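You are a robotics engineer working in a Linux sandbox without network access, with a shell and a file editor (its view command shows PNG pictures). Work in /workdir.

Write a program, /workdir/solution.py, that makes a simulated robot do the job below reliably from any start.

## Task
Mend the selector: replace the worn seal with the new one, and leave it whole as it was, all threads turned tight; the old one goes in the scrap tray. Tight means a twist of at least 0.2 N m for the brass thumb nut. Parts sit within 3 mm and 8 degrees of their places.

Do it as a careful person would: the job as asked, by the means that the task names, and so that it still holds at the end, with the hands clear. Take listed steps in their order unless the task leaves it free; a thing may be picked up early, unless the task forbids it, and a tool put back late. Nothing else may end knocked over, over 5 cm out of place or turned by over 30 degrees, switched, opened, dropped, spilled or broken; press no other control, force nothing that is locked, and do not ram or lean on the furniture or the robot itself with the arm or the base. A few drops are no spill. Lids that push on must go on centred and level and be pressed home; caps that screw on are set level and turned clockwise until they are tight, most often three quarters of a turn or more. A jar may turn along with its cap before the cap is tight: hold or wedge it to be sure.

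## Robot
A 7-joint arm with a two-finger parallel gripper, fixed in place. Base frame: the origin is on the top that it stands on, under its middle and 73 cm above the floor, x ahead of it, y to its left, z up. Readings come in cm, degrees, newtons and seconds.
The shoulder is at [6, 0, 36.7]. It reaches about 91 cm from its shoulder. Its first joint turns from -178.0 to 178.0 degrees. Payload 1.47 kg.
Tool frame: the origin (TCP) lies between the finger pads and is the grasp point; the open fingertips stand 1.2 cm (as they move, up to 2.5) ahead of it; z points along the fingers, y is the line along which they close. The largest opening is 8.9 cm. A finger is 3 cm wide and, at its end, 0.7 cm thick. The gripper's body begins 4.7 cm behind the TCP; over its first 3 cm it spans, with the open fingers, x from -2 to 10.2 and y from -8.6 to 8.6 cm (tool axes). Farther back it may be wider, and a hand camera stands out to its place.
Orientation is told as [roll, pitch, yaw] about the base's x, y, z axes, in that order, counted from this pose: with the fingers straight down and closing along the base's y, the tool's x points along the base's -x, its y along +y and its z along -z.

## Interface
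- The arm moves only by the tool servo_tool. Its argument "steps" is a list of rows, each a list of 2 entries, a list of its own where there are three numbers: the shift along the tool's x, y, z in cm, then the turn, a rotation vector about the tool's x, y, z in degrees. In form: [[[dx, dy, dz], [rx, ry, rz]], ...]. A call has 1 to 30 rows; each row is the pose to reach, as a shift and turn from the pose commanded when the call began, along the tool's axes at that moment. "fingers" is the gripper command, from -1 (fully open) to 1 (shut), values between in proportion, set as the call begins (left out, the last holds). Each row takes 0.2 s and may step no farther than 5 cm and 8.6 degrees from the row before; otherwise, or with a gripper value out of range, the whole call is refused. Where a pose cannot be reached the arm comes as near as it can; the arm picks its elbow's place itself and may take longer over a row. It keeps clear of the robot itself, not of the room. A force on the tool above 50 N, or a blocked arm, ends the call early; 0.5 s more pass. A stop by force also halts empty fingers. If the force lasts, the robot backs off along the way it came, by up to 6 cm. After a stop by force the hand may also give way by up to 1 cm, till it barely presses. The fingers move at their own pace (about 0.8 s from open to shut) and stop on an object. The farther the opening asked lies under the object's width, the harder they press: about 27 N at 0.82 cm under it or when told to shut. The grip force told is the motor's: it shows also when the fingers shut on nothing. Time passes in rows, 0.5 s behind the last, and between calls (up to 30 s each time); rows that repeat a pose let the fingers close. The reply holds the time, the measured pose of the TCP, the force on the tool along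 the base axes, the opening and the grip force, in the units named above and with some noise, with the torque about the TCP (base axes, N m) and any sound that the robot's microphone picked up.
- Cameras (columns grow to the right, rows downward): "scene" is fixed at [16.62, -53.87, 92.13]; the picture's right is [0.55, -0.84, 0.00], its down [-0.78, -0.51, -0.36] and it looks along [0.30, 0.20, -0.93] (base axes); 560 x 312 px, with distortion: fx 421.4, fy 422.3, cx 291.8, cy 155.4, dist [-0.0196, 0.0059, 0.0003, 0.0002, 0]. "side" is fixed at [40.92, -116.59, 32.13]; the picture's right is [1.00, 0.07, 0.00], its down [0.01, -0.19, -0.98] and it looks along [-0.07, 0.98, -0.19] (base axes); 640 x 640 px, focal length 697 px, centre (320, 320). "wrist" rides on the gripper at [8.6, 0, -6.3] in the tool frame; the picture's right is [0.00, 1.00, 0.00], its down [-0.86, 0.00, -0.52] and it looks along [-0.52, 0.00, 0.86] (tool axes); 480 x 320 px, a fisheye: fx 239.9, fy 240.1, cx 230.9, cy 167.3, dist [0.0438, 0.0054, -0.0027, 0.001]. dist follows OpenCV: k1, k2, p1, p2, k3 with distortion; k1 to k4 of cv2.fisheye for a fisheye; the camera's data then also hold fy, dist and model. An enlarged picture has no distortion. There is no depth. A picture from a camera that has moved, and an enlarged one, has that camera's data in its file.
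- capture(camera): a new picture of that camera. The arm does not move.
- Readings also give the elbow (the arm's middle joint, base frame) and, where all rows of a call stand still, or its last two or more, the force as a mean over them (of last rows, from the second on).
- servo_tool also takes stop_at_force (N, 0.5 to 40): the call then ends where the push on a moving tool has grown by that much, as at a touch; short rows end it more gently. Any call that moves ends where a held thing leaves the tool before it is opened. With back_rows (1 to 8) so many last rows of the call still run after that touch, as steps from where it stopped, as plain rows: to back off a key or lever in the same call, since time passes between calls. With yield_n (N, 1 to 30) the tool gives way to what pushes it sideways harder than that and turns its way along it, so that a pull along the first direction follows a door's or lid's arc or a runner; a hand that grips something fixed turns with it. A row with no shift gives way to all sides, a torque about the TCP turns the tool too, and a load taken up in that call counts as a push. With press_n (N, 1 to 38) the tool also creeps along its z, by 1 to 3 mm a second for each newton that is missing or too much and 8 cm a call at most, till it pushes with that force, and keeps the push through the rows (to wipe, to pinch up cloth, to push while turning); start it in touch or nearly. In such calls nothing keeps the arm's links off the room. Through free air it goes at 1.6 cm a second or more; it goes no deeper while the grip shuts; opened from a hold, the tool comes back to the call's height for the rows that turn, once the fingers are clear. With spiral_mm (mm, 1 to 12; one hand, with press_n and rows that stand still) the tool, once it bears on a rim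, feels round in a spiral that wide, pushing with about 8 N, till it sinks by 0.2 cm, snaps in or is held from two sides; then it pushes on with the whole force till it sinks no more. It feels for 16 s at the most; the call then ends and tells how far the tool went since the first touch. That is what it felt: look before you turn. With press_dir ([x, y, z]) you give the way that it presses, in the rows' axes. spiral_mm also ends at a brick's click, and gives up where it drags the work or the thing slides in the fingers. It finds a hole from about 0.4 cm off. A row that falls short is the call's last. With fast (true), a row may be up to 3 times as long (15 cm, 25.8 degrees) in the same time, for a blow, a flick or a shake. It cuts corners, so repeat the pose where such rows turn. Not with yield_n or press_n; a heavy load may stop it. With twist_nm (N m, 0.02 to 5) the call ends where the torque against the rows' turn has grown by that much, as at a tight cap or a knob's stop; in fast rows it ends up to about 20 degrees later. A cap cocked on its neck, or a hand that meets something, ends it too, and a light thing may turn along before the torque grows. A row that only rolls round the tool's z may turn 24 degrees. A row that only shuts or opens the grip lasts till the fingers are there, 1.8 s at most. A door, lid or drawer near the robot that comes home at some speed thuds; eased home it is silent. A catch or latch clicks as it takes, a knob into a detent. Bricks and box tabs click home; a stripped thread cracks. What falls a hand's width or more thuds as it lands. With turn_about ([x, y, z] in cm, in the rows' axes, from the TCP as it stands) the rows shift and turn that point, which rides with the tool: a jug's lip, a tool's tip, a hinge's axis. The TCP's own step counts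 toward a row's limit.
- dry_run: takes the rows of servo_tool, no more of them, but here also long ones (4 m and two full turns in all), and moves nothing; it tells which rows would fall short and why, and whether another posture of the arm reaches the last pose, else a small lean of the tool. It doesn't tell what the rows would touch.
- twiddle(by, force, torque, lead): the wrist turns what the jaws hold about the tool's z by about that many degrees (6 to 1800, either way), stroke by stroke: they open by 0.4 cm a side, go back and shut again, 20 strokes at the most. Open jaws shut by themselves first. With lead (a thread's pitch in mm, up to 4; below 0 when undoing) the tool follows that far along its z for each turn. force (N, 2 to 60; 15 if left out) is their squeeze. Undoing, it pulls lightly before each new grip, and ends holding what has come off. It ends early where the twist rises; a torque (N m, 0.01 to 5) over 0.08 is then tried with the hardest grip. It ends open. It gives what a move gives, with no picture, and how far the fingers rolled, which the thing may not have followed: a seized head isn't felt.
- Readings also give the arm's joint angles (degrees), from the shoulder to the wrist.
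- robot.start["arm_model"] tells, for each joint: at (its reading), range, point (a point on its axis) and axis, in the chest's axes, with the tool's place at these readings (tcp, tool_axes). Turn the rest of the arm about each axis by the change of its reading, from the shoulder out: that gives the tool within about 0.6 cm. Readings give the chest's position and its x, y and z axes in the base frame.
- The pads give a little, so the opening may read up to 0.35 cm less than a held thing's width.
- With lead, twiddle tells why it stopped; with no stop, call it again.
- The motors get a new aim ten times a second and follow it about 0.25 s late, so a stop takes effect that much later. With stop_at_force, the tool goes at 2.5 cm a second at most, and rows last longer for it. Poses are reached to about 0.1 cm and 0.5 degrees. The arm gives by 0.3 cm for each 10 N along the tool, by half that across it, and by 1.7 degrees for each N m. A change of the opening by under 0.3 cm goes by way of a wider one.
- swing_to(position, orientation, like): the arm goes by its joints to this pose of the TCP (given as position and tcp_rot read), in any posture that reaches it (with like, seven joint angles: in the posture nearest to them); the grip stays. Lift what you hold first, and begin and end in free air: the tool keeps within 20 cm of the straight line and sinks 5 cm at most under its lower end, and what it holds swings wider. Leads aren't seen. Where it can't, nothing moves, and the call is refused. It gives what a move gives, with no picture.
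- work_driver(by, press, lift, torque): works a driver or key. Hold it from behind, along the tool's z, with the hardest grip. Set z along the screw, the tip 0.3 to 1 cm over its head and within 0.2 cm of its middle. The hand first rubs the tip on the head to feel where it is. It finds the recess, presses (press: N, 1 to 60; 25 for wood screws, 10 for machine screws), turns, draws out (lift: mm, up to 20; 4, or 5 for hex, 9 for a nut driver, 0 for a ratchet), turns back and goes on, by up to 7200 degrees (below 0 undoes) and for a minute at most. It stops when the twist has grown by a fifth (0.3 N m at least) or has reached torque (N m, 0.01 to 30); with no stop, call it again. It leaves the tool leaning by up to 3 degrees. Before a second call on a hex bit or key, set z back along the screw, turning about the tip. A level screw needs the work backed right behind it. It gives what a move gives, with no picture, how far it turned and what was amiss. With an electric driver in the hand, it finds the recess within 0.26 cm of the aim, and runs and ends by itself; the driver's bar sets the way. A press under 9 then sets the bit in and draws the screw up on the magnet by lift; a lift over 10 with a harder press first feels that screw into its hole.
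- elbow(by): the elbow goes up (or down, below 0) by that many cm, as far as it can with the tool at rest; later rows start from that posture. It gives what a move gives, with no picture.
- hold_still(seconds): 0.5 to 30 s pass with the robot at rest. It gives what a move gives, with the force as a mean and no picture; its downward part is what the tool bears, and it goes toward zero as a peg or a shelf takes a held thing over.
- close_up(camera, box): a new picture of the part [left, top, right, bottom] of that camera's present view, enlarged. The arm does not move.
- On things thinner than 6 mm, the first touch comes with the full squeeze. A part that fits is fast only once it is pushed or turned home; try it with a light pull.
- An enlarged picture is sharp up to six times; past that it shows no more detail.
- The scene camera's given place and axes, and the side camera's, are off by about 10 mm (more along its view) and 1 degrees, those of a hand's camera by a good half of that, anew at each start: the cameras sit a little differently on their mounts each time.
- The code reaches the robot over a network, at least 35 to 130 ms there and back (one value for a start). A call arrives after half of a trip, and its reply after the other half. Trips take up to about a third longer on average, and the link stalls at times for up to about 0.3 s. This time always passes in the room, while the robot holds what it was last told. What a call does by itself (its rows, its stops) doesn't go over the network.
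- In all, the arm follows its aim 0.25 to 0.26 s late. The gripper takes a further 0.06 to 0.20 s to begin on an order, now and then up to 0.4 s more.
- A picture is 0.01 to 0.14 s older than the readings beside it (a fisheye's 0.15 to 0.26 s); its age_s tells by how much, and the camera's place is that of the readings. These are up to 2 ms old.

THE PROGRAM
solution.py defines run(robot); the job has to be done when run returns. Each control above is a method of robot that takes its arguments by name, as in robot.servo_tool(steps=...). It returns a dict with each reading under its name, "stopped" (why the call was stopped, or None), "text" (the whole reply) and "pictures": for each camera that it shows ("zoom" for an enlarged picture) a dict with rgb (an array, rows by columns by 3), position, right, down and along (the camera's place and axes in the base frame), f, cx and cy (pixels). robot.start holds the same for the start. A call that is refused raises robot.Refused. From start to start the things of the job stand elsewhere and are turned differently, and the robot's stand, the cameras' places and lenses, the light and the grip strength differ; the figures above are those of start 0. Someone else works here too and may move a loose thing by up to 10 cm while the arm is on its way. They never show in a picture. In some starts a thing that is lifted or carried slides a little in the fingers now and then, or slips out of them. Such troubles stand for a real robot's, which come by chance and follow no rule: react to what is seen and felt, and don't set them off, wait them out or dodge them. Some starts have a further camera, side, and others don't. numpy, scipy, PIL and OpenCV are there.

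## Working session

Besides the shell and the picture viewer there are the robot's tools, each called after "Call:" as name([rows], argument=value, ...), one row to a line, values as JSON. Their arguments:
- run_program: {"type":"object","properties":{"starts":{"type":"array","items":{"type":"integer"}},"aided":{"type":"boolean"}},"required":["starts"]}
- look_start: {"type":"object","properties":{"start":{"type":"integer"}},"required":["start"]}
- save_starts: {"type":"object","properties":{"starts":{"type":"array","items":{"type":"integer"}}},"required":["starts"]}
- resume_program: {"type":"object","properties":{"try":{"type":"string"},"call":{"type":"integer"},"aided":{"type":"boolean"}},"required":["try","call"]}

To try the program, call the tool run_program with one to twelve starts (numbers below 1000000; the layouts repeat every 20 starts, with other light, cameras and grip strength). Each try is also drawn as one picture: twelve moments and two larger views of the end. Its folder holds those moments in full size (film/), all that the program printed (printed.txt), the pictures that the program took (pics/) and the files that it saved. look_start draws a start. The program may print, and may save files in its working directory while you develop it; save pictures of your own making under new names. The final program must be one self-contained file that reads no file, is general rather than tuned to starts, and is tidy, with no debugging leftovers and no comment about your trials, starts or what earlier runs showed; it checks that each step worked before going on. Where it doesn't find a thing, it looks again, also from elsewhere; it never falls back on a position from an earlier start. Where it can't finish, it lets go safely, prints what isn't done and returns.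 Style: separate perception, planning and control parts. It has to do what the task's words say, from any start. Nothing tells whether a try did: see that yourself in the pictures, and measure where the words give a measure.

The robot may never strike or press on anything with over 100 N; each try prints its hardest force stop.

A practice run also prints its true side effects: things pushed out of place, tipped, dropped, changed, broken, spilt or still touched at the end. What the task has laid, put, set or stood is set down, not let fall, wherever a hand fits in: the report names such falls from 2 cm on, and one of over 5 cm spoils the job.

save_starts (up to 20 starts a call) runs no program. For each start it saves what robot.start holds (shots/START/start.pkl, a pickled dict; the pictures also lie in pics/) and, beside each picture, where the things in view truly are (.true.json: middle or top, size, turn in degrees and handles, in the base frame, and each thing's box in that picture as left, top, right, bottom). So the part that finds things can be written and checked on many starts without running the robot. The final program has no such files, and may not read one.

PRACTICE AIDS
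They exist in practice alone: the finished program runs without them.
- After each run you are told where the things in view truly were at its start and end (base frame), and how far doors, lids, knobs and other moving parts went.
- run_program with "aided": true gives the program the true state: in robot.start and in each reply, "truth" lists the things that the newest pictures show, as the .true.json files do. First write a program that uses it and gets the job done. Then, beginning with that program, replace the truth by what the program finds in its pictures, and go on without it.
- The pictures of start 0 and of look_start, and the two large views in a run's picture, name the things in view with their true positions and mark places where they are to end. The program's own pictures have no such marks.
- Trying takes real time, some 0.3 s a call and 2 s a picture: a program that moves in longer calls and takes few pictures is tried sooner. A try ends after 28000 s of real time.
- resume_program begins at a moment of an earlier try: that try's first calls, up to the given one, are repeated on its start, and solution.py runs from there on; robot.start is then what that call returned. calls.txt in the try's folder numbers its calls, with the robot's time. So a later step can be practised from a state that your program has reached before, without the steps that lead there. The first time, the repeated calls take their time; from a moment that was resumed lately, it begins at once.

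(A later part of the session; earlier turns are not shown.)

```bash
cd /workdir; cat > /tmp/a.py <<'E'
import pickle,json,numpy as np
from PIL import Image
for s in range(20):
    d=pickle.load(open(f'shots/{s}/start.pkl','rb'))
    t=json.load(open(f'shots/{s}/pics/000_scene.true.json'))
    print(s,d['position'],d['tcp_rot'],[ (k,v['rgb'].shape,v['position'],v['f']) for k,v in d['pictures'].items()])
    for x in t['things']: print('    ',{k:v for k,v in x.items() if k!='box'})
d=pickle.load(open(f'shots/0/start.pkl','rb'))
for k,v in d.items():
    if k!='pictures': print(k,v)
    else:
        for c,p in v.items(): print(c,{a:b for a,b in p.items() if a!='rgb'})
E
python3 /tmp/a.py
```

```text
0 [12.03, -51.04, 37.25] [0.0, 0.0, 0.0] [('scene', (312, 560, 3), array([ 16.62, -53.87,  92.13]), 421.4), ('wrist', (320, 480, 3), array([  3.34, -51.14,  43.7 ]), 239.9), ('side', (640, 640, 3), array([  40.92, -116.59,   32.13]), 697.3)]
     {'name': 'new seal', 'centre': [27.9, -24.9, 0.6], 'size': [3.2, 3.2, 1.2], 'yaw': 105.0, 'tilt': 0, 'foot_top_z': [0.0, 1.2]}
     {'name': 'stator head', 'centre': [44.9, -35.7, 8.0], 'size': [14.4, 4.0, 3.0], 'yaw': -45.0, 'tilt': 0, 'foot_top_z': [6.5, 9.5]}
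     {'name': 'brass thumb nut', 'centre': [40.8, -31.6, 8.1], 'size': [2.5, 2.5, 1.6], 'yaw': -45.0, 'tilt': 0, 'foot_top_z': [7.3, 8.9]}
     {'name': 'brass thumb nut', 'centre': [49.0, -39.8, 8.1], 'size': [2.5, 2.5, 1.6], 'yaw': -45.0, 'tilt': 0, 'foot_top_z': [7.3, 8.9]}
     {'name': 'worn seal', 'centre': [44.9, -35.7, 5.9], 'size': [3.2, 3.2, 1.2], 'yaw': -45.0, 'tilt': 0, 'foot_top_z': [5.3, 6.5]}
     {'name': 'scrap tray', 'top': [53.5, -49.3, 0.4], 'size': [10.0, 8.0], 'yaw': -7.0}
1 [39.82, 23.16, 35.85] [0.0, 0.0, -0.1] [('scene', (312, 560, 3), array([ 87.21, -37.26, 126.01]), 421.4), ('wrist', (320, 480, 3), array([31.26, 23.06, 42.3 ]), 239.9), ('side', (640, 640, 3), array([132.46, -39.18,  37.21]), 740.6)]
     {'name': 'new seal', 'centre': [41.0, 7.1, 0.6], 'size': [3.2, 3.2, 1.2], 'yaw': -133.0, 'tilt': 0, 'foot_top_z': [0.0, 1.2]}
     {'name': 'stator head', 'centre': [67.0, 6.5, 8.0], 'size': [14.4, 4.0, 3.0], 'yaw': 0.0, 'tilt': 0, 'foot_top_z': [6.5, 9.5]}
     {'name': 'brass thumb nut', 'centre': [61.2, 6.5, 8.1], 'size': [2.5, 2.5, 1.6], 'yaw': 0.0, 'tilt': 0, 'foot_top_z': [7.3, 8.9]}
     {'name': 'brass thumb nut', 'centre': [72.8, 6.5, 8.1], 'size': [2.5, 2.5, 1.6], 'yaw': 0.0, 'tilt': 0, 'foot_top_z': [7.3, 8.9]}
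     {'name': 'worn seal', 'centre': [67.0, 6.5, 5.9], 'size': [3.2, 3.2, 1.2], 'yaw': 0.0, 'tilt': 0, 'foot_top_z': [5.3, 6.5]}
     {'name': 'scrap tray', 'top': [87.3, 9.0, 0.4], 'size': [10.0, 8.0], 'yaw': -17.0}
     {'name': 'leaflet', 'centre': [57.4, 32.0, 13.3], 'size': [42.0, 19.3, 26.5], 'yaw': -6.0, 'tilt': 0, 'foot_top_z': [0.0, 26.5]}
     {'name': 'pipette tip', 'centre': [16.0, 20.5, 3.0], 'size': [1.3, 1.3, 4.8], 'yaw': 0.0, 'tilt': 0, 'foot_top_z': [0.6, 5.4]}
     {'name': 'reagent tube', 'centre': [16.0, 24.5, 3.2], 'size': [1.3, 1.3, 4.8], 'yaw': 0.0, 'tilt': 0, 'foot_top_z': [0.8, 5.6]}
     {'name': 'pipette tip', 'centre': [16.0, 16.5, 3.0], 'size': [1.3, 1.3, 4.8], 'yaw': 0.0, 'tilt': 0, 'foot_top_z': [0.6, 5.4]}
     {'name': 'reagent tube', 'centre': [16.0, 28.5, 3.2], 'size': [1.3, 1.3, 4.8], 'yaw': 0.0, 'tilt': 0, 'foot_top_z': [0.8, 5.6]}
     {'name': 'filter cartridge', 'centre': [16.0, 32.5, 3.5], 'size': [1.6, 1.6, 4.7], 'yaw': 0.0, 'tilt': 0, 'foot_top_z': [1.1, 5.8]}
     {'name': 'filter cartridge', 'centre': [16.0, 36.5, 3.5], 'size': [1.6, 1.6, 4.7], 'yaw': 0.0, 'tilt': 0, 'foot_top_z': [1.1, 5.8]}
2 [25.16, -37.67, 31.62] [0.0, 0.0, 0.0] [('scene', (312, 560, 3), array([ 26.01, -60.55,  88.93]), 421.4), ('wrist', (320, 480, 3), array([ 16.57, -37.57,  38.03]), 239.9), ('side', (640, 640, 3), array([-29.22, -23.67,  39.83]), 825.5)]
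     {'name': 'new seal', 'centre': [39.9, -16.3, 0.6], 'size': [3.2, 3.2, 1.2], 'yaw': -136.0, 'tilt': 0, 'foot_top_z': [0.0, 1.2]}
     {'name': 'stator head', 'centre': [41.4, -32.2, 8.0], 'size': [14.4, 4.0, 3.0], 'yaw': -45.0, 'tilt': 0, 'foot_top_z': [6.5, 9.5]}
     {'name': 'brass thumb nut', 'centre': [37.3, -28.1, 8.1], 'size': [2.5, 2.5, 1.6], 'yaw': -45.0, 'tilt': 0, 'foot_top_z': [7.3, 8.9]}
     {'name': 'brass thumb nut', 'centre': [45.5, -36.3, 8.1], 'size': [2.5, 2.5, 1.6], 'yaw': -45.0, 'tilt': 0, 'foot_top_z': [7.3, 8.9]}
     {'name': 'worn seal', 'centre': [41.4, -32.2, 5.9], 'size': [3.2, 3.2, 1.2], 'yaw': -45.0, 'tilt': 0, 'foot_top_z': [5.3, 6.5]}
     {'name': 'scrap tray', 'top': [57.5, -37.2, 0.4], 'size': [10.0, 8.0], 'yaw': -48.0}
     {'name': 'scrap tray', 'centre': [57.5, -37.2, 1.4], 'size': [11.0, 9.0, 2.8], 'yaw': -48.0, 'tilt': 0, 'foot_top_z': [0.0, 2.8]}
3 [8.42, -47.86, 33.71] [0.0, 0.0, 0.0] [('scene', (312, 560, 3), array([ 19.38, -48.06,  96.94]), 362.4), ('wrist', (320, 480, 3), array([ -0.19, -47.96,  40.11]), 239.9), ('side', (640, 640, 3), array([-36.82, -45.71,  32.41]), 660.9)]
     {'name': 'new seal', 'centre': [32.5, -45.2, 0.6], 'size': [3.2, 3.2, 1.2], 'yaw': 151.0, 'tilt': 0, 'foot_top_z': [0.0, 1.2]}
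     {'name': 'stator head', 'centre': [48.4, -39.2, 8.0], 'size': [14.4, 4.0, 3.0], 'yaw': -45.0, 'tilt': 0, 'foot_top_z': [6.5, 9.5]}
     {'name': 'brass thumb nut', 'centre': [44.3, -35.1, 8.1], 'size': [2.5, 2.5, 1.6], 'yaw': -45.0, 'tilt': 0, 'foot_top_z': [7.3, 8.9]}
     {'name': 'brass thumb nut', 'centre': [52.5, -43.3, 8.1], 'size': [2.5, 2.5, 1.6], 'yaw': -45.0, 'tilt': 0, 'foot_top_z': [7.3, 8.9]}
     {'name': 'worn seal', 'centre': [48.4, -39.2, 5.9], 'size': [3.2, 3.2, 1.2], 'yaw': -45.0, 'tilt': 0, 'foot_top_z': [5.3, 6.5]}
     {'name': 'scrap tray', 'top': [55.3, -59.5, 0.4], 'size': [10.0, 8.0], 'yaw': -78.0}
4 [46.72, -20.52, 36.21] [0.0, 0.0, 0.0] [('scene', (312, 560, 3), array([ 36.98, -82.29, 120.39]), 421.4), ('wrist', (320, 480, 3), array([ 38.61, -20.49,  41.57]), 239.9), ('side', (640, 640, 3), array([-30.52, -27.21,  40.17]), 669.3)]
     {'name': 'new seal', 'centre': [47.7, -28.4, 0.6], 'size': [3.2, 3.2, 1.2], 'yaw': -164.0, 'tilt': 0, 'foot_top_z': [0.0, 1.2]}
     {'name': 'stator head', 'centre': [44.9, -35.7, 8.0], 'size': [14.4, 4.0, 3.0], 'yaw': -45.0, 'tilt': 0, 'foot_top_z': [6.5, 9.5]}
     {'name': 'brass thumb nut', 'centre': [40.8, -31.6, 8.1], 'size': [2.5, 2.5, 1.6], 'yaw': -45.0, 'tilt': 0, 'foot_top_z': [7.3, 8.9]}
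     {'name': 'brass thumb nut', 'centre': [49.0, -39.8, 8.1], 'size': [2.5, 2.5, 1.6], 'yaw': -45.0, 'tilt': 0, 'foot_top_z': [7.3, 8.9]}
     {'name': 'worn seal', 'centre': [44.9, -35.7, 5.9], 'size': [3.2, 3.2, 1.2], 'yaw': -45.0, 'tilt': 0, 'foot_top_z': [5.3, 6.5]}
     {'name': 'scrap tray', 'top': [55.8, -47.8, 0.4], 'size': [10.0, 8.0], 'yaw': 47.0}
     {'name': 'leaflet', 'centre': [55.3, -11.0, 13.3], 'size': [42.0, 19.3, 26.5], 'yaw': -36.0, 'tilt': 0, 'foot_top_z': [0.0, 26.5]}
5 [7.82, -44.07, 35.37] [0.0, 0.0, 0.0] [('scene', (312, 560, 3), array([ 41.3 , -56.03, 104.26]), 421.4), ('wrist', (320, 480, 3), array([ -0.81, -44.18,  41.77]), 239.9), ('side', (640, 640, 3), array([  65.22, -122.8 ,   45.1 ]), 684.4)]
     {'name': 'new seal', 'centre': [42.5, -25.0, 0.6], 'size': [3.2, 3.2, 1.2], 'yaw': 174.0, 'tilt': 0, 'foot_top_z': [0.0, 1.2]}
     {'name': 'stator head', 'centre': [52.0, -35.7, 8.0], 'size': [14.4, 4.0, 3.0], 'yaw': -45.0, 'tilt': 0, 'foot_top_z': [6.5, 9.5]}
     {'name': 'brass thumb nut', 'centre': [47.9, -31.6, 8.1], 'size': [2.5, 2.5, 1.6], 'yaw': -45.0, 'tilt': 0, 'foot_top_z': [7.3, 8.9]}
     {'name': 'brass thumb nut', 'centre': [56.1, -39.8, 8.1], 'size': [2.5, 2.5, 1.6], 'yaw': -45.0, 'tilt': 0, 'foot_top_z': [7.3, 8.9]}
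     {'name': 'worn seal', 'centre': [52.0, -35.7, 5.9], 'size': [3.2, 3.2, 1.2], 'yaw': -45.0, 'tilt': 0, 'foot_top_z': [5.3, 6.5]}
     {'name': 'scrap tray', 'top': [66.5, -54.1, 0.4], 'size': [10.0, 8.0], 'yaw': -41.0}
6 [44.89, -11.39, 37.53] [0.0, 0.0, 0.0] [('scene', (312, 560, 3), array([  8.  , -44.66,  92.43]), 344.9), ('wrist', (320, 480, 3), array([ 36.14, -11.46,  43.95]), 239.9), ('side', (640, 640, 3), array([  66.08, -144.48,   38.46]), 879.2)]
     {'name': 'new seal', 'centre': [24.9, -21.8, 0.6], 'size': [3.2, 3.2, 1.2], 'yaw': 58.0, 'tilt': 0, 'foot_top_z': [0.0, 1.2]}
     {'name': 'stator head', 'centre': [41.4, -25.1, 8.0], 'size': [14.4, 4.0, 3.0], 'yaw': -45.0, 'tilt': 0, 'foot_top_z': [6.5, 9.5]}
     {'name': 'brass thumb nut', 'centre': [37.3, -21.0, 8.1], 'size': [2.5, 2.5, 1.6], 'yaw': -45.0, 'tilt': 0, 'foot_top_z': [7.3, 8.9]}
     {'name': 'brass thumb nut', 'centre': [45.5, -29.2, 8.1], 'size': [2.5, 2.5, 1.6], 'yaw': -45.0, 'tilt': 0, 'foot_top_z': [7.3, 8.9]}
     {'name': 'worn seal', 'centre': [41.4, -25.1, 5.9], 'size': [3.2, 3.2, 1.2], 'yaw': -45.0, 'tilt': 0, 'foot_top_z': [5.3, 6.5]}
     {'name': 'scrap tray', 'top': [58.7, -36.2, 0.4], 'size': [10.0, 8.0], 'yaw': -55.0}
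     {'name': 'leaflet', 'centre': [56.7, -8.3, 13.3], 'size': [42.0, 19.3, 26.5], 'yaw': -48.0, 'tilt': 0, 'foot_top_z': [0.0, 26.5]}
7 [44.99, -15.67, 34.17] [0.0, 0.1, 0.0] [('scene', (312, 560, 3), array([ 46.94, -69.39,  95.78]), 341.3), ('wrist', (320, 480, 3), array([ 36.28, -15.61,  40.6 ]), 239.9), ('side', (640, 640, 3), array([-62.92, -69.11,  43.22]), 879.2)]
     {'name': 'new seal', 'centre': [27.3, -27.9, 0.6], 'size': [3.2, 3.2, 1.2], 'yaw': -76.0, 'tilt': 0, 'foot_top_z': [0.0, 1.2]}
     {'name': 'stator head', 'centre': [52.0, -35.7, 8.0], 'size': [14.4, 4.0, 3.0], 'yaw': -45.0, 'tilt': 0, 'foot_top_z': [6.5, 9.5]}
     {'name': 'brass thumb nut', 'centre': [47.9, -31.6, 8.1], 'size': [2.5, 2.5, 1.6], 'yaw': -45.0, 'tilt': 0, 'foot_top_z': [7.3, 8.9]}
     {'name': 'brass thumb nut', 'centre': [56.1, -39.8, 8.1], 'size': [2.5, 2.5, 1.6], 'yaw': -45.0, 'tilt': 0, 'foot_top_z': [7.3, 8.9]}
     {'name': 'worn seal', 'centre': [52.0, -35.7, 5.9], 'size': [3.2, 3.2, 1.2], 'yaw': -45.0, 'tilt': 0, 'foot_top_z': [5.3, 6.5]}
     {'name': 'scrap tray', 'top': [65.1, -56.7, 0.4], 'size': [10.0, 8.0], 'yaw': -62.0}
     {'name': 'leaflet', 'centre': [73.1, -22.2, 13.3], 'size': [42.0, 19.3, 26.5], 'yaw': -34.0, 'tilt': 0, 'foot_top_z': [0.0, 26.5]}
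     {'name': 'pipette tip', 'centre': [23.0, 7.4, 3.0], 'size': [1.3, 1.3, 4.8], 'yaw': -45.0, 'tilt': 0, 'foot_top_z': [0.6, 5.4]}
     {'name': 'pipette tip', 'centre': [25.8, 10.3, 3.0], 'size': [1.3, 1.3, 4.8], 'yaw': -45.0, 'tilt': 0, 'foot_top_z': [0.6, 5.4]}
8 [-20.85, -41.54, 34.69] [0.0, 0.0, 0.1] [('scene', (312, 560, 3), array([-23.1 , -35.55, 130.55]), 421.4), ('wrist', (320, 480, 3), array([-29.47, -41.39,  41.12]), 239.9), ('side', (640, 640, 3), array([ -50.85, -101.88,   35.56]), 769.8)]
     {'name': 'new seal', 'centre': [4.4, -42.4, 0.6], 'size': [3.2, 3.2, 1.2], 'yaw': -92.0, 'tilt': 0, 'foot_top_z': [0.0, 1.2]}
     {'name': 'stator head', 'centre': [11.5, -42.0, 8.0], 'size': [14.4, 4.0, 3.0], 'yaw': -90.0, 'tilt': 0, 'foot_top_z': [6.5, 9.5]}
     {'name': 'brass thumb nut', 'centre': [11.5, -36.2, 8.1], 'size': [2.5, 2.5, 1.6], 'yaw': -90.0, 'tilt': 0, 'foot_top_z': [7.3, 8.9]}
     {'name': 'brass thumb nut', 'centre': [11.5, -47.8, 8.1], 'size': [2.5, 2.5, 1.6], 'yaw': -90.0, 'tilt': 0, 'foot_top_z': [7.3, 8.9]}
     {'name': 'worn seal', 'centre': [11.5, -42.0, 5.9], 'size': [3.2, 3.2, 1.2], 'yaw': -90.0, 'tilt': 0, 'foot_top_z': [5.3, 6.5]}
     {'name': 'scrap tray', 'top': [2.4, -60.9, 0.4], 'size': [10.0, 8.0], 'yaw': -87.0}
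9 [48.06, 0.21, 31.0] [0.0, 0.0, -0.1] [('scene', (312, 560, 3), array([ 56.51, -38.99, 105.13]), 343.5), ('wrist', (320, 480, 3), array([39.5 ,  0.08, 37.44]), 239.9), ('side', (640, 640, 3), array([  71.13, -120.45,   38.45]), 659.8)]
     {'name': 'new seal', 'centre': [35.2, -48.0, 0.6], 'size': [3.2, 3.2, 1.2], 'yaw': 88.0, 'tilt': 0, 'foot_top_z': [0.0, 1.2]}
     {'name': 'stator head', 'centre': [41.4, -32.2, 8.0], 'size': [14.4, 4.0, 3.0], 'yaw': -45.0, 'tilt': 0, 'foot_top_z': [6.5, 9.5]}
     {'name': 'brass thumb nut', 'centre': [37.3, -28.1, 8.1], 'size': [2.5, 2.5, 1.6], 'yaw': -45.0, 'tilt': 0, 'foot_top_z': [7.3, 8.9]}
     {'name': 'brass thumb nut', 'centre': [45.5, -36.3, 8.1], 'size': [2.5, 2.5, 1.6], 'yaw': -45.0, 'tilt': 0, 'foot_top_z': [7.3, 8.9]}
     {'name': 'worn seal', 'centre': [41.4, -32.2, 5.9], 'size': [3.2, 3.2, 1.2], 'yaw': -45.0, 'tilt': 0, 'foot_top_z': [5.3, 6.5]}
     {'name': 'scrap tray', 'top': [61.1, -46.9, 0.4], 'size': [10.0, 8.0], 'yaw': -47.0}
     {'name': 'leaflet', 'centre': [63.7, -18.0, 13.3], 'size': [42.0, 19.3, 26.5], 'yaw': -29.0, 'tilt': 0, 'foot_top_z': [0.0, 26.5]}
     {'name': 'filter cartridge', 'centre': [23.7, 22.3, 3.5], 'size': [1.6, 1.6, 4.7], 'yaw': -45.0, 'tilt': 0, 'foot_top_z': [1.1, 5.8]}
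     {'name': 'filter cartridge', 'centre': [26.5, 25.1, 3.5], 'size': [1.6, 1.6, 4.7], 'yaw': -45.0, 'tilt': 0, 'foot_top_z': [1.1, 5.8]}
     {'name': 'reagent tube', 'centre': [20.9, 19.4, 3.2], 'size': [1.3, 1.3, 4.8], 'yaw': -45.0, 'tilt': 0, 'foot_top_z': [0.8, 5.6]}
     {'name': 'reagent tube', 'centre': [18.0, 16.6, 3.2], 'size': [1.3, 1.3, 4.8], 'yaw': -45.0, 'tilt': 0, 'foot_top_z': [0.8, 5.6]}
     {'name': 'pipette tip', 'centre': [15.2, 13.8, 3.0], 'size': [1.3, 1.3, 4.8], 'yaw': -45.0, 'tilt': 0, 'foot_top_z': [0.6, 5.4]}
10 [15.86, -32.27, 29.46] [0.0, 0.0, 0.0] [('scene', (312, 560, 3), array([  9.7 , -49.39,  95.58]), 409.4), ('wrist', (320, 480, 3), array([  8.13, -32.31,  34.57]), 239.9), ('side', (640, 640, 3), array([  65.48, -143.97,   59.45]), 879.2)]
     {'name': 'new seal', 'centre': [41.0, -35.2, 0.6], 'size': [3.2, 3.2, 1.2], 'yaw': -133.0, 'tilt': 0, 'foot_top_z': [0.0, 1.2]}
     {'name': 'stator head', 'centre': [44.9, -28.6, 8.0], 'size': [14.4, 4.0, 3.0], 'yaw': -45.0, 'tilt': 0, 'foot_top_z': [6.5, 9.5]}
     {'name': 'brass thumb nut', 'centre': [40.8, -24.5, 8.1], 'size': [2.5, 2.5, 1.6], 'yaw': -45.0, 'tilt': 0, 'foot_top_z': [7.3, 8.9]}
     {'name': 'brass thumb nut', 'centre': [49.0, -32.7, 8.1], 'size': [2.5, 2.5, 1.6], 'yaw': -45.0, 'tilt': 0, 'foot_top_z': [7.3, 8.9]}
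     {'name': 'worn seal', 'centre': [44.9, -28.6, 5.9], 'size': [3.2, 3.2, 1.2], 'yaw': -45.0, 'tilt': 0, 'foot_top_z': [5.3, 6.5]}
     {'name': 'scrap tray', 'top': [67.5, -36.1, 0.4], 'size': [10.0, 8.0], 'yaw': -49.0}
11 [35.81, 38.68, 30.7] [0.0, 0.0, 0.0] [('scene', (312, 560, 3), array([61.91, 35.84, 95.37]), 353.9), ('wrist', (320, 480, 3), array([27.29, 38.61, 37.1 ]), 239.9), ('side', (640, 640, 3), array([121.14,  66.75,  35.29]), 729.8)]
     {'name': 'new seal', 'centre': [47.8, 45.6, 0.6], 'size': [3.2, 3.2, 1.2], 'yaw': 89.0, 'tilt': 0, 'foot_top_z': [0.0, 1.2]}
     {'name': 'stator head', 'centre': [35.7, 52.0, 8.0], 'size': [14.4, 4.0, 3.0], 'yaw': 45.0, 'tilt': 0, 'foot_top_z': [6.5, 9.5]}
     {'name': 'brass thumb nut', 'centre': [31.6, 47.9, 8.1], 'size': [2.5, 2.5, 1.6], 'yaw': 45.0, 'tilt': 0, 'foot_top_z': [7.3, 8.9]}
     {'name': 'brass thumb nut', 'centre': [39.8, 56.1, 8.1], 'size': [2.5, 2.5, 1.6], 'yaw': 45.0, 'tilt': 0, 'foot_top_z': [7.3, 8.9]}
     {'name': 'worn seal', 'centre': [35.7, 52.0, 5.9], 'size': [3.2, 3.2, 1.2], 'yaw': 45.0, 'tilt': 0, 'foot_top_z': [5.3, 6.5]}
     {'name': 'scrap tray', 'top': [50.6, 64.9, 0.4], 'size': [10.0, 8.0], 'yaw': -34.0}
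     {'name': 'leaflet', 'centre': [17.3, 69.7, 13.3], 'size': [42.0, 19.3, 26.5], 'yaw': 52.0, 'tilt': 0, 'foot_top_z': [0.0, 26.5]}
     {'name': 'scrap tray', 'centre': [50.6, 64.9, 1.4], 'size': [11.0, 9.0, 2.8], 'yaw': -34.0, 'tilt': 0, 'foot_top_z': [0.0, 2.8]}
12 [46.21, -2.02, 27.35] [0.0, 0.0, 0.0] [('scene', (312, 560, 3), array([ 22.5 , -44.4 , 101.09]), 410.0), ('wrist', (320, 480, 3), array([37.73, -1.94, 33.69]), 239.9), ('side', (640, 640, 3), array([  37.39, -113.11,   34.91]), 661.9)]
     {'name': 'new seal', 'centre': [16.3, -25.8, 0.6], 'size': [3.2, 3.2, 1.2], 'yaw': -172.0, 'tilt': 0, 'foot_top_z': [0.0, 1.2]}
     {'name': 'stator head', 'centre': [34.3, -25.1, 8.0], 'size': [14.4, 4.0, 3.0], 'yaw': -45.0, 'tilt': 0, 'foot_top_z': [6.5, 9.5]}
     {'name': 'brass thumb nut', 'centre': [30.2, -21.0, 8.1], 'size': [2.5, 2.5, 1.6], 'yaw': -45.0, 'tilt': 0, 'foot_top_z': [7.3, 8.9]}
     {'name': 'brass thumb nut', 'centre': [38.4, -29.2, 8.1], 'size': [2.5, 2.5, 1.6], 'yaw': -45.0, 'tilt': 0, 'foot_top_z': [7.3, 8.9]}
     {'name': 'worn seal', 'centre': [34.3, -25.1, 5.9], 'size': [3.2, 3.2, 1.2], 'yaw': -45.0, 'tilt': 0, 'foot_top_z': [5.3, 6.5]}
     {'name': 'scrap tray', 'top': [45.0, -38.9, 0.4], 'size': [10.0, 8.0], 'yaw': 75.0}
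     {'name': 'leaflet', 'centre': [59.2, -3.3, 13.3], 'size': [42.0, 19.3, 26.5], 'yaw': -55.0, 'tilt': 0, 'foot_top_z': [0.0, 26.5]}
13 [18.98, -33.63, 32.92] [0.0, 0.0, 0.0] [('scene', (312, 560, 3), array([ 45.56, -61.34,  96.92]), 389.2), ('wrist', (320, 480, 3), array([ 10.26, -33.69,  39.31]), 239.9), ('side', (640, 640, 3), array([105.78, -86.15,  40.87]), 595.4)]
     {'name': 'new seal', 'centre': [42.5, -39.5, 0.6], 'size': [3.2, 3.2, 1.2], 'yaw': 74.0, 'tilt': 0, 'foot_top_z': [0.0, 1.2]}
     {'name': 'stator head', 'centre': [44.9, -28.6, 8.0], 'size': [14.4, 4.0, 3.0], 'yaw': -45.0, 'tilt': 0, 'foot_top_z': [6.5, 9.5]}
     {'name': 'brass thumb nut', 'centre': [40.8, -24.5, 8.1], 'size': [2.5, 2.5, 1.6], 'yaw': -45.0, 'tilt': 0, 'foot_top_z': [7.3, 8.9]}
     {'name': 'brass thumb nut', 'centre': [49.0, -32.7, 8.1], 'size': [2.5, 2.5, 1.6], 'yaw': -45.0, 'tilt': 0, 'foot_top_z': [7.3, 8.9]}
     {'name': 'scrap tray', 'top': [53.8, -42.4, 0.4], 'size': [10.0, 8.0], 'yaw': 40.0}
14 [8.15, -35.62, 35.84] [0.0, 0.0, 0.0] [('scene', (312, 560, 3), array([ 15.81, -29.7 ,  97.05]), 393.3), ('wrist', (320, 480, 3), array([ -0.56, -35.51,  42.26]), 239.9), ('side', (640, 640, 3), array([-70.44, -27.28,  48.21]), 879.2)]
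     {'name': 'new seal', 'centre': [33.2, -24.4, 0.6], 'size': [3.2, 3.2, 1.2], 'yaw': 48.0, 'tilt': 0, 'foot_top_z': [0.0, 1.2]}
     {'name': 'stator head', 'centre': [44.9, -28.6, 8.0], 'size': [14.4, 4.0, 3.0], 'yaw': -45.0, 'tilt': 0, 'foot_top_z': [6.5, 9.5]}
     {'name': 'brass thumb nut', 'centre': [40.8, -24.5, 8.1], 'size': [2.5, 2.5, 1.6], 'yaw': -45.0, 'tilt': 0, 'foot_top_z': [7.3, 8.9]}
     {'name': 'brass thumb nut', 'centre': [49.0, -32.7, 8.1], 'size': [2.5, 2.5, 1.6], 'yaw': -45.0, 'tilt': 0, 'foot_top_z': [7.3, 8.9]}
     {'name': 'worn seal', 'centre': [44.9, -28.6, 5.9], 'size': [3.2, 3.2, 1.2], 'yaw': -45.0, 'tilt': 0, 'foot_top_z': [5.3, 6.5]}
     {'name': 'scrap tray', 'top': [54.1, -42.0, 0.4], 'size': [10.0, 8.0], 'yaw': 31.0}
15 [45.26, -9.84, 30.95] [0.0, 0.0, 0.1] [('scene', (312, 560, 3), array([ 46.46, -43.73,  94.95]), 346.3), ('wrist', (320, 480, 3), array([36.73, -9.77, 37.36]), 239.9), ('side', (640, 640, 3), array([ 91.98, -96.58,  37.74]), 682.2)]
     {'name': 'new seal', 'centre': [60.6, -22.8, 0.6], 'size': [3.2, 3.2, 1.2], 'yaw': 1.0, 'tilt': 0, 'foot_top_z': [0.0, 1.2]}
     {'name': 'stator head', 'centre': [52.0, -35.7, 8.0], 'size': [14.4, 4.0, 3.0], 'yaw': -45.0, 'tilt': 0, 'foot_top_z': [6.5, 9.5]}
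     {'name': 'brass thumb nut', 'centre': [47.9, -31.6, 8.1], 'size': [2.5, 2.5, 1.6], 'yaw': -45.0, 'tilt': 0, 'foot_top_z': [7.3, 8.9]}
     {'name': 'brass thumb nut', 'centre': [56.1, -39.8, 8.1], 'size': [2.5, 2.5, 1.6], 'yaw': -45.0, 'tilt': 0, 'foot_top_z': [7.3, 8.9]}
     {'name': 'scrap tray', 'top': [67.2, -43.9, 0.4], 'size': [10.0, 8.0], 'yaw': -141.0}
     {'name': 'leaflet', 'centre': [74.2, -12.4, 13.3], 'size': [42.0, 19.3, 26.5], 'yaw': -44.0, 'tilt': 0, 'foot_top_z': [0.0, 26.5]}
     {'name': 'pipette tip', 'centre': [25.8, 10.3, 3.0], 'size': [1.3, 1.3, 4.8], 'yaw': -45.0, 'tilt': 0, 'foot_top_z': [0.6, 5.4]}
     {'name': 'pipette tip', 'centre': [23.0, 7.4, 3.0], 'size': [1.3, 1.3, 4.8], 'yaw': -45.0, 'tilt': 0, 'foot_top_z': [0.6, 5.4]}
     {'name': 'reagent tube', 'centre': [28.6, 13.1, 3.2], 'size': [1.3, 1.3, 4.8], 'yaw': -45.0, 'tilt': 0, 'foot_top_z': [0.8, 5.6]}
     {'name': 'reagent tube', 'centre': [31.5, 15.9, 3.2], 'size': [1.3, 1.3, 4.8], 'yaw': -45.0, 'tilt': 0, 'foot_top_z': [0.8, 5.6]}
     {'name': 'filter cartridge', 'centre': [34.3, 18.7, 3.5], 'size': [1.6, 1.6, 4.7], 'yaw': -45.0, 'tilt': 0, 'foot_top_z': [1.1, 5.8]}
     {'name': 'filter cartridge', 'centre': [37.1, 21.6, 3.5], 'size': [1.6, 1.6, 4.7], 'yaw': -45.0, 'tilt': 0, 'foot_top_z': [1.1, 5.8]}
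16 [33.69, -32.06, 32.57] [0.0, 0.0, 0.0] [('scene', (312, 560, 3), array([ 47.69, -35.54,  98.61]), 421.4), ('wrist', (320, 480, 3), array([ 25.09, -31.98,  38.97]), 239.9), ('side', (640, 640, 3), array([  54.2 , -145.46,   54.6 ]), 879.2)]
     {'name': 'new seal', 'centre': [42.1, -34.0, 0.6], 'size': [3.2, 3.2, 1.2], 'yaw': 145.0, 'tilt': 0, 'foot_top_z': [0.0, 1.2]}
     {'name': 'stator head', 'centre': [44.9, -28.6, 8.0], 'size': [14.4, 4.0, 3.0], 'yaw': -45.0, 'tilt': 0, 'foot_top_z': [6.5, 9.5]}
     {'name': 'brass thumb nut', 'centre': [40.8, -24.5, 8.1], 'size': [2.5, 2.5, 1.6], 'yaw': -45.0, 'tilt': 0, 'foot_top_z': [7.3, 8.9]}
     {'name': 'brass thumb nut', 'centre': [49.0, -32.7, 8.1], 'size': [2.5, 2.5, 1.6], 'yaw': -45.0, 'tilt': 0, 'foot_top_z': [7.3, 8.9]}
     {'name': 'worn seal', 'centre': [44.9, -28.6, 5.9], 'size': [3.2, 3.2, 1.2], 'yaw': -45.0, 'tilt': 0, 'foot_top_z': [5.3, 6.5]}
     {'name': 'scrap tray', 'top': [57.4, -45.2, 0.4], 'size': [10.0, 8.0], 'yaw': -10.0}
     {'name': 'leaflet', 'centre': [59.5, -9.9, 13.3], 'size': [42.0, 19.3, 26.5], 'yaw': -49.0, 'tilt': 0, 'foot_top_z': [0.0, 26.5]}
     {'name': 'scrap tray', 'centre': [57.4, -45.2, 1.4], 'size': [11.0, 9.0, 2.8], 'yaw': -10.0, 'tilt': 0, 'foot_top_z': [0.0, 2.8]}
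17 [45.14, -10.24, 27.38] [0.0, 0.0, 0.1] [('scene', (312, 560, 3), array([ 46.8 , -64.26,  93.47]), 342.9), ('wrist', (320, 480, 3), array([ 36.53, -10.4 ,  33.8 ]), 239.9), ('side', (640, 640, 3), array([-26.94, -60.4 ,  35.02]), 679.3)]
     {'name': 'new seal', 'centre': [35.6, -17.9, 0.6], 'size': [3.2, 3.2, 1.2], 'yaw': -78.0, 'tilt': 0, 'foot_top_z': [0.0, 1.2]}
     {'name': 'stator head', 'centre': [44.9, -35.7, 8.0], 'size': [14.4, 4.0, 3.0], 'yaw': -45.0, 'tilt': 0, 'foot_top_z': [6.5, 9.5]}
     {'name': 'brass thumb nut', 'centre': [40.8, -31.6, 8.1], 'size': [2.5, 2.5, 1.6], 'yaw': -45.0, 'tilt': 0, 'foot_top_z': [7.3, 8.9]}
     {'name': 'brass thumb nut', 'centre': [49.0, -39.8, 8.1], 'size': [2.5, 2.5, 1.6], 'yaw': -45.0, 'tilt': 0, 'foot_top_z': [7.3, 8.9]}
     {'name': 'worn seal', 'centre': [44.9, -35.7, 5.9], 'size': [3.2, 3.2, 1.2], 'yaw': -45.0, 'tilt': 0, 'foot_top_z': [5.3, 6.5]}
     {'name': 'scrap tray', 'top': [58.4, -47.5, 0.4], 'size': [10.0, 8.0], 'yaw': -51.0}
     {'name': 'leaflet', 'centre': [69.3, -18.8, 13.3], 'size': [42.0, 19.3, 26.5], 'yaw': -27.0, 'tilt': 0, 'foot_top_z': [0.0, 26.5]}
     {'name': 'pipette tip', 'centre': [18.7, 10.3, 3.0], 'size': [1.3, 1.3, 4.8], 'yaw': -45.0, 'tilt': 0, 'foot_top_z': [0.6, 5.4]}
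     {'name': 'reagent tube', 'centre': [21.6, 13.1, 3.2], 'size': [1.3, 1.3, 4.8], 'yaw': -45.0, 'tilt': 0, 'foot_top_z': [0.8, 5.6]}
     {'name': 'reagent tube', 'centre': [24.4, 15.9, 3.2], 'size': [1.3, 1.3, 4.8], 'yaw': -45.0, 'tilt': 0, 'foot_top_z': [0.8, 5.6]}
     {'name': 'pipette tip', 'centre': [15.9, 7.4, 3.0], 'size': [1.3, 1.3, 4.8], 'yaw': -45.0, 'tilt': 0, 'foot_top_z': [0.6, 5.4]}
     {'name': 'filter cartridge', 'centre': [27.2, 18.7, 3.5], 'size': [1.6, 1.6, 4.7], 'yaw': -45.0, 'tilt': 0, 'foot_top_z': [1.1, 5.8]}
     {'name': 'filter cartridge', 'centre': [30.1, 21.6, 3.5], 'size': [1.6, 1.6, 4.7], 'yaw': -45.0, 'tilt': 0, 'foot_top_z': [1.1, 5.8]}
18 [46.21, 2.45, 29.53] [0.0, 0.0, 0.0] [('scene', (312, 560, 3), array([ 30.84, -25.39,  98.15]), 421.4), ('wrist', (320, 480, 3), array([37.54,  2.53, 35.94]), 239.9), ('side', (640, 640, 3), array([ 82.23, -95.31,  50.03]), 748.7)]
     {'name': 'new seal', 'centre': [38.9, -20.0, 0.6], 'size': [3.2, 3.2, 1.2], 'yaw': -27.0, 'tilt': 0, 'foot_top_z': [0.0, 1.2]}
     {'name': 'stator head', 'centre': [41.4, -32.2, 8.0], 'size': [14.4, 4.0, 3.0], 'yaw': -45.0, 'tilt': 0, 'foot_top_z': [6.5, 9.5]}
     {'name': 'brass thumb nut', 'centre': [37.3, -28.1, 8.1], 'size': [2.5, 2.5, 1.6], 'yaw': -45.0, 'tilt': 0, 'foot_top_z': [7.3, 8.9]}
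     {'name': 'brass thumb nut', 'centre': [45.5, -36.3, 8.1], 'size': [2.5, 2.5, 1.6], 'yaw': -45.0, 'tilt': 0, 'foot_top_z': [7.3, 8.9]}
     {'name': 'scrap tray', 'top': [52.2, -30.6, 0.4], 'size': [10.0, 8.0], 'yaw': 134.0}
     {'name': 'leaflet', 'centre': [66.4, -20.7, 13.3], 'size': [42.0, 19.3, 26.5], 'yaw': -43.0, 'tilt': 0, 'foot_top_z': [0.0, 26.5]}
     {'name': 'filter cartridge', 'centre': [23.7, 22.3, 3.5], 'size': [1.6, 1.6, 4.7], 'yaw': -45.0, 'tilt': 0, 'foot_top_z': [1.1, 5.8]}
     {'name': 'filter cartridge', 'centre': [26.5, 25.1, 3.5], 'size': [1.6, 1.6, 4.7], 'yaw': -45.0, 'tilt': 0, 'foot_top_z': [1.1, 5.8]}
     {'name': 'reagent tube', 'centre': [20.9, 19.4, 3.2], 'size': [1.3, 1.3, 4.8], 'yaw': -45.0, 'tilt': 0, 'foot_top_z': [0.8, 5.6]}
     {'name': 'reagent tube', 'centre': [18.0, 16.6, 3.2], 'size': [1.3, 1.3, 4.8], 'yaw': -45.0, 'tilt': 0, 'foot_top_z': [0.8, 5.6]}
     {'name': 'pipette tip', 'centre': [15.2, 13.8, 3.0], 'size': [1.3, 1.3, 4.8], 'yaw': -45.0, 'tilt': 0, 'foot_top_z': [0.6, 5.4]}
     {'name': 'pipette tip', 'centre': [12.4, 11.0, 3.0], 'size': [1.3, 1.3, 4.8], 'yaw': -45.0, 'tilt': 0, 'foot_top_z': [0.6, 5.4]}
     {'name': 'scrap tray', 'centre': [52.2, -30.6, 1.4], 'size': [11.0, 9.0, 2.8], 'yaw': 134.0, 'tilt': 0, 'foot_top_z': [0.0, 2.8]}
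19 [45.8, -6.73, 30.59] [0.0, 0.0, 0.1] [('scene', (312, 560, 3), array([ 38.38, -65.19, 130.69]), 421.4), ('wrist', (320, 480, 3), array([37.19, -6.65, 36.96]), 239.9), ('side', (640, 640, 3), array([-66.36, -37.46,  38.14]), 879.2)]
     {'name': 'new seal', 'centre': [34.4, -23.8, 0.6], 'size': [3.2, 3.2, 1.2], 'yaw': -85.0, 'tilt': 0, 'foot_top_z': [0.0, 1.2]}
     {'name': 'stator head', 'centre': [48.4, -32.2, 8.0], 'size': [14.4, 4.0, 3.0], 'yaw': -45.0, 'tilt': 0, 'foot_top_z': [6.5, 9.5]}
     {'name': 'brass thumb nut', 'centre': [44.3, -28.1, 8.1], 'size': [2.5, 2.5, 1.6], 'yaw': -45.0, 'tilt': 0, 'foot_top_z': [7.3, 8.9]}
     {'name': 'brass thumb nut', 'centre': [52.5, -36.3, 8.1], 'size': [2.5, 2.5, 1.6], 'yaw': -45.0, 'tilt': 0, 'foot_top_z': [7.3, 8.9]}
     {'name': 'worn seal', 'centre': [48.4, -32.2, 5.9], 'size': [3.2, 3.2, 1.2], 'yaw': -45.0, 'tilt': 0, 'foot_top_z': [5.3, 6.5]}
     {'name': 'scrap tray', 'top': [56.5, -26.2, 0.4], 'size': [10.0, 8.0], 'yaw': -141.0}
     {'name': 'leaflet', 'centre': [74.1, -12.1, 13.3], 'size': [42.0, 19.3, 26.5], 'yaw': -31.0, 'tilt': 0, 'foot_top_z': [0.0, 26.5]}
     {'name': 'scrap tray', 'centre': [56.5, -26.2, 1.4], 'size': [11.0, 9.0, 2.8], 'yaw': -141.0, 'tilt': 0, 'foot_top_z': [0.0, 2.8]}
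     {'name': 'pipette tip', 'centre': [22.3, 13.8, 3.0], 'size': [1.3, 1.3, 4.8], 'yaw': -45.0, 'tilt': 0, 'foot_top_z': [0.6, 5.4]}
     {'name': 'reagent tube', 'centre': [25.1, 16.6, 3.2], 'size': [1.3, 1.3, 4.8], 'yaw': -45.0, 'tilt': 0, 'foot_top_z': [0.8, 5.6]}
     {'name': 'pipette tip', 'centre': [19.4, 11.0, 3.0], 'size': [1.3, 1.3, 4.8], 'yaw': -45.0, 'tilt': 0, 'foot_top_z': [0.6, 5.4]}
     {'name': 'reagent tube', 'centre': [27.9, 19.4, 3.2], 'size': [1.3, 1.3, 4.8], 'yaw': -45.0, 'tilt': 0, 'foot_top_z': [0.8, 5.6]}
     {'name': 'filter cartridge', 'centre': [30.8, 22.3, 3.5], 'size': [1.6, 1.6, 4.7], 'yaw': -45.0, 'tilt': 0, 'foot_top_z': [1.1, 5.8]}
     {'name': 'filter cartridge', 'centre': [33.6, 25.1, 3.5], 'size': [1.6, 1.6, 4.7], 'yaw': -45.0, 'tilt': 0, 'foot_top_z': [1.1, 5.8]}
stopped None
text time: 0.0
position: [12.03, -51.04, 37.25]
tcp_rot: [0.0, 0.0, 0.0]
wrist_force: [0.9, -0.1, 0.8]
moment: [0.02, -0.01, -0.01]
finger_gap: 8.88
gripper_force: 0.0
joint angles: [-80.4, 7.1, -3.1, 100.9, 0.4, 72.1, 96.4]
elbow: [7.15, -8.64, 65.0]
chest position: [0.0, 0.0, 36.7]
chest axes: [[1.0, 0.0, 0.0], [0.0, 1.0, 0.0], [0.0, 0.0, 1.0]]
time 0.0
position [12.03, -51.04, 37.25]
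tcp_rot [0.0, 0.0, 0.0]
wrist_force [0.9, -0.1, 0.8]
moment [0.02, -0.01, -0.01]
finger_gap 8.88
gripper_force 0.0
joint angles [-80.4, 7.1, -3.1, 100.9, 0.4, 72.1, 96.4]
elbow [7.15, -8.64, 65.0]
chest position [0.0, 0.0, 36.7]
chest axes [[1.0, 0.0, 0.0], [0.0, 1.0, 0.0], [0.0, 0.0, 1.0]]
scene {'position': array([ 16.62, -53.87,  92.13]), 'right': array([ 0.5499, -0.8353,  0.    ]), 'down': array([-0.7785, -0.5125, -0.3623]), 'along': array([ 0.3026,  0.1992, -0.9321]), 'f': 421.4, 'cx': 291.8, 'cy': 155.4, 'fy': 422.3, 'dist': array([-0.0196,  0.0059,  0.0003,  0.0002,  0.    ]), 'model': 'radial', 'age_s': 0.085}
wrist {'position': array([  3.34, -51.14,  43.7 ]), 'right': array([-6.0e-04,  1.0e+00,  1.3e-03]), 'down': array([ 8.558e-01, -1.000e-04,  5.172e-01]), 'along': array([ 0.5172,  0.0014, -0.8558]), 'f': 239.9, 'cx': 230.9, 'cy': 167.3, 'fy': 240.1, 'dist': array([ 0.0438,  0.0054, -0.0027,  0.001 ]), 'model': 'fisheye', 'age_s': 0.178}
side {'position': array([  40.92, -116.59,   32.13]), 'right': array([0.9978, 0.0667, 0.    ]), 'down': array([ 0.0126, -0.1885, -0.982 ]), 'along': array([-0.0655,  0.9798, -0.1889]), 'f': 697.3, 'cx': 320.0, 'cy': 320.0, 'age_s': 0.079}
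arm_model {'at': [-80.4, 7.08, -3.05, 100.87, 0.4, 72.05, 96.45], 'range': [[-175.0, 175.0], [-116.0, 118.0], [-175.0, 175.0], [-3.0, 181.0], [-175.0, 175.0], [-95.0, 178.0], [-175.0, 175.0]], 'point': [[6.0, 0.0, 0.0], [6.0, 0.0, 0.0], [6.6, -3.56, 29.08], [7.19, -8.74, 28.43], [11.17, -43.48, 25.26], [11.17, -43.48, 25.26], [12.03, -51.03, 15.56]], 'axis': [[0.0, 0.0, 1.0], [0.986, 0.1668, 0.0], [0.0206, -0.1215, 0.9924], [0.9934, 0.1144, -0.0066], [0.1068, -0.9454, -0.308], [0.9937, 0.1123, 0.0], [0.0, -0.0001, -1.0]], 'slides': [False, False, False, False, False, False, False], 'tcp': [12.03, -51.04, 0.58], 'tool_axes': [[-1.0, 0.0, 0.0], [0.0, 1.0, -0.0001], [0.0, -0.0001, -1.0]]}
```

```bash
cd /workdir; mkdir -p v; cat > /tmp/a.py <<'E'
import pickle,json,numpy as np,cv2
from PIL import Image
for cam in ['scene','side','wrist']:
  ims=[]
  for s in range(20):
    d=pickle.load(open(f'shots/{s}/start.pkl','rb'))
    im=d['pictures'][cam]['rgb'].copy()
    if cam=='side': im=cv2.resize(im,(480,480),interpolation=cv2.INTER_AREA)
    cv2.putText(im,str(s),(5,20),0,.7,(255,255,0),2)
    ims.append(im)
  for j,sub in enumerate([ims[:12],ims[8:]]):
    n=3 if cam!='side' else 4
    Image.fromarray(np.vstack([np.hstack(sub[i:i+n]) for i in range(0,12,n)])).save(f'v/m_{cam}{j}.png')
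E
python3 /tmp/a.py
```

```text
(no output)
```

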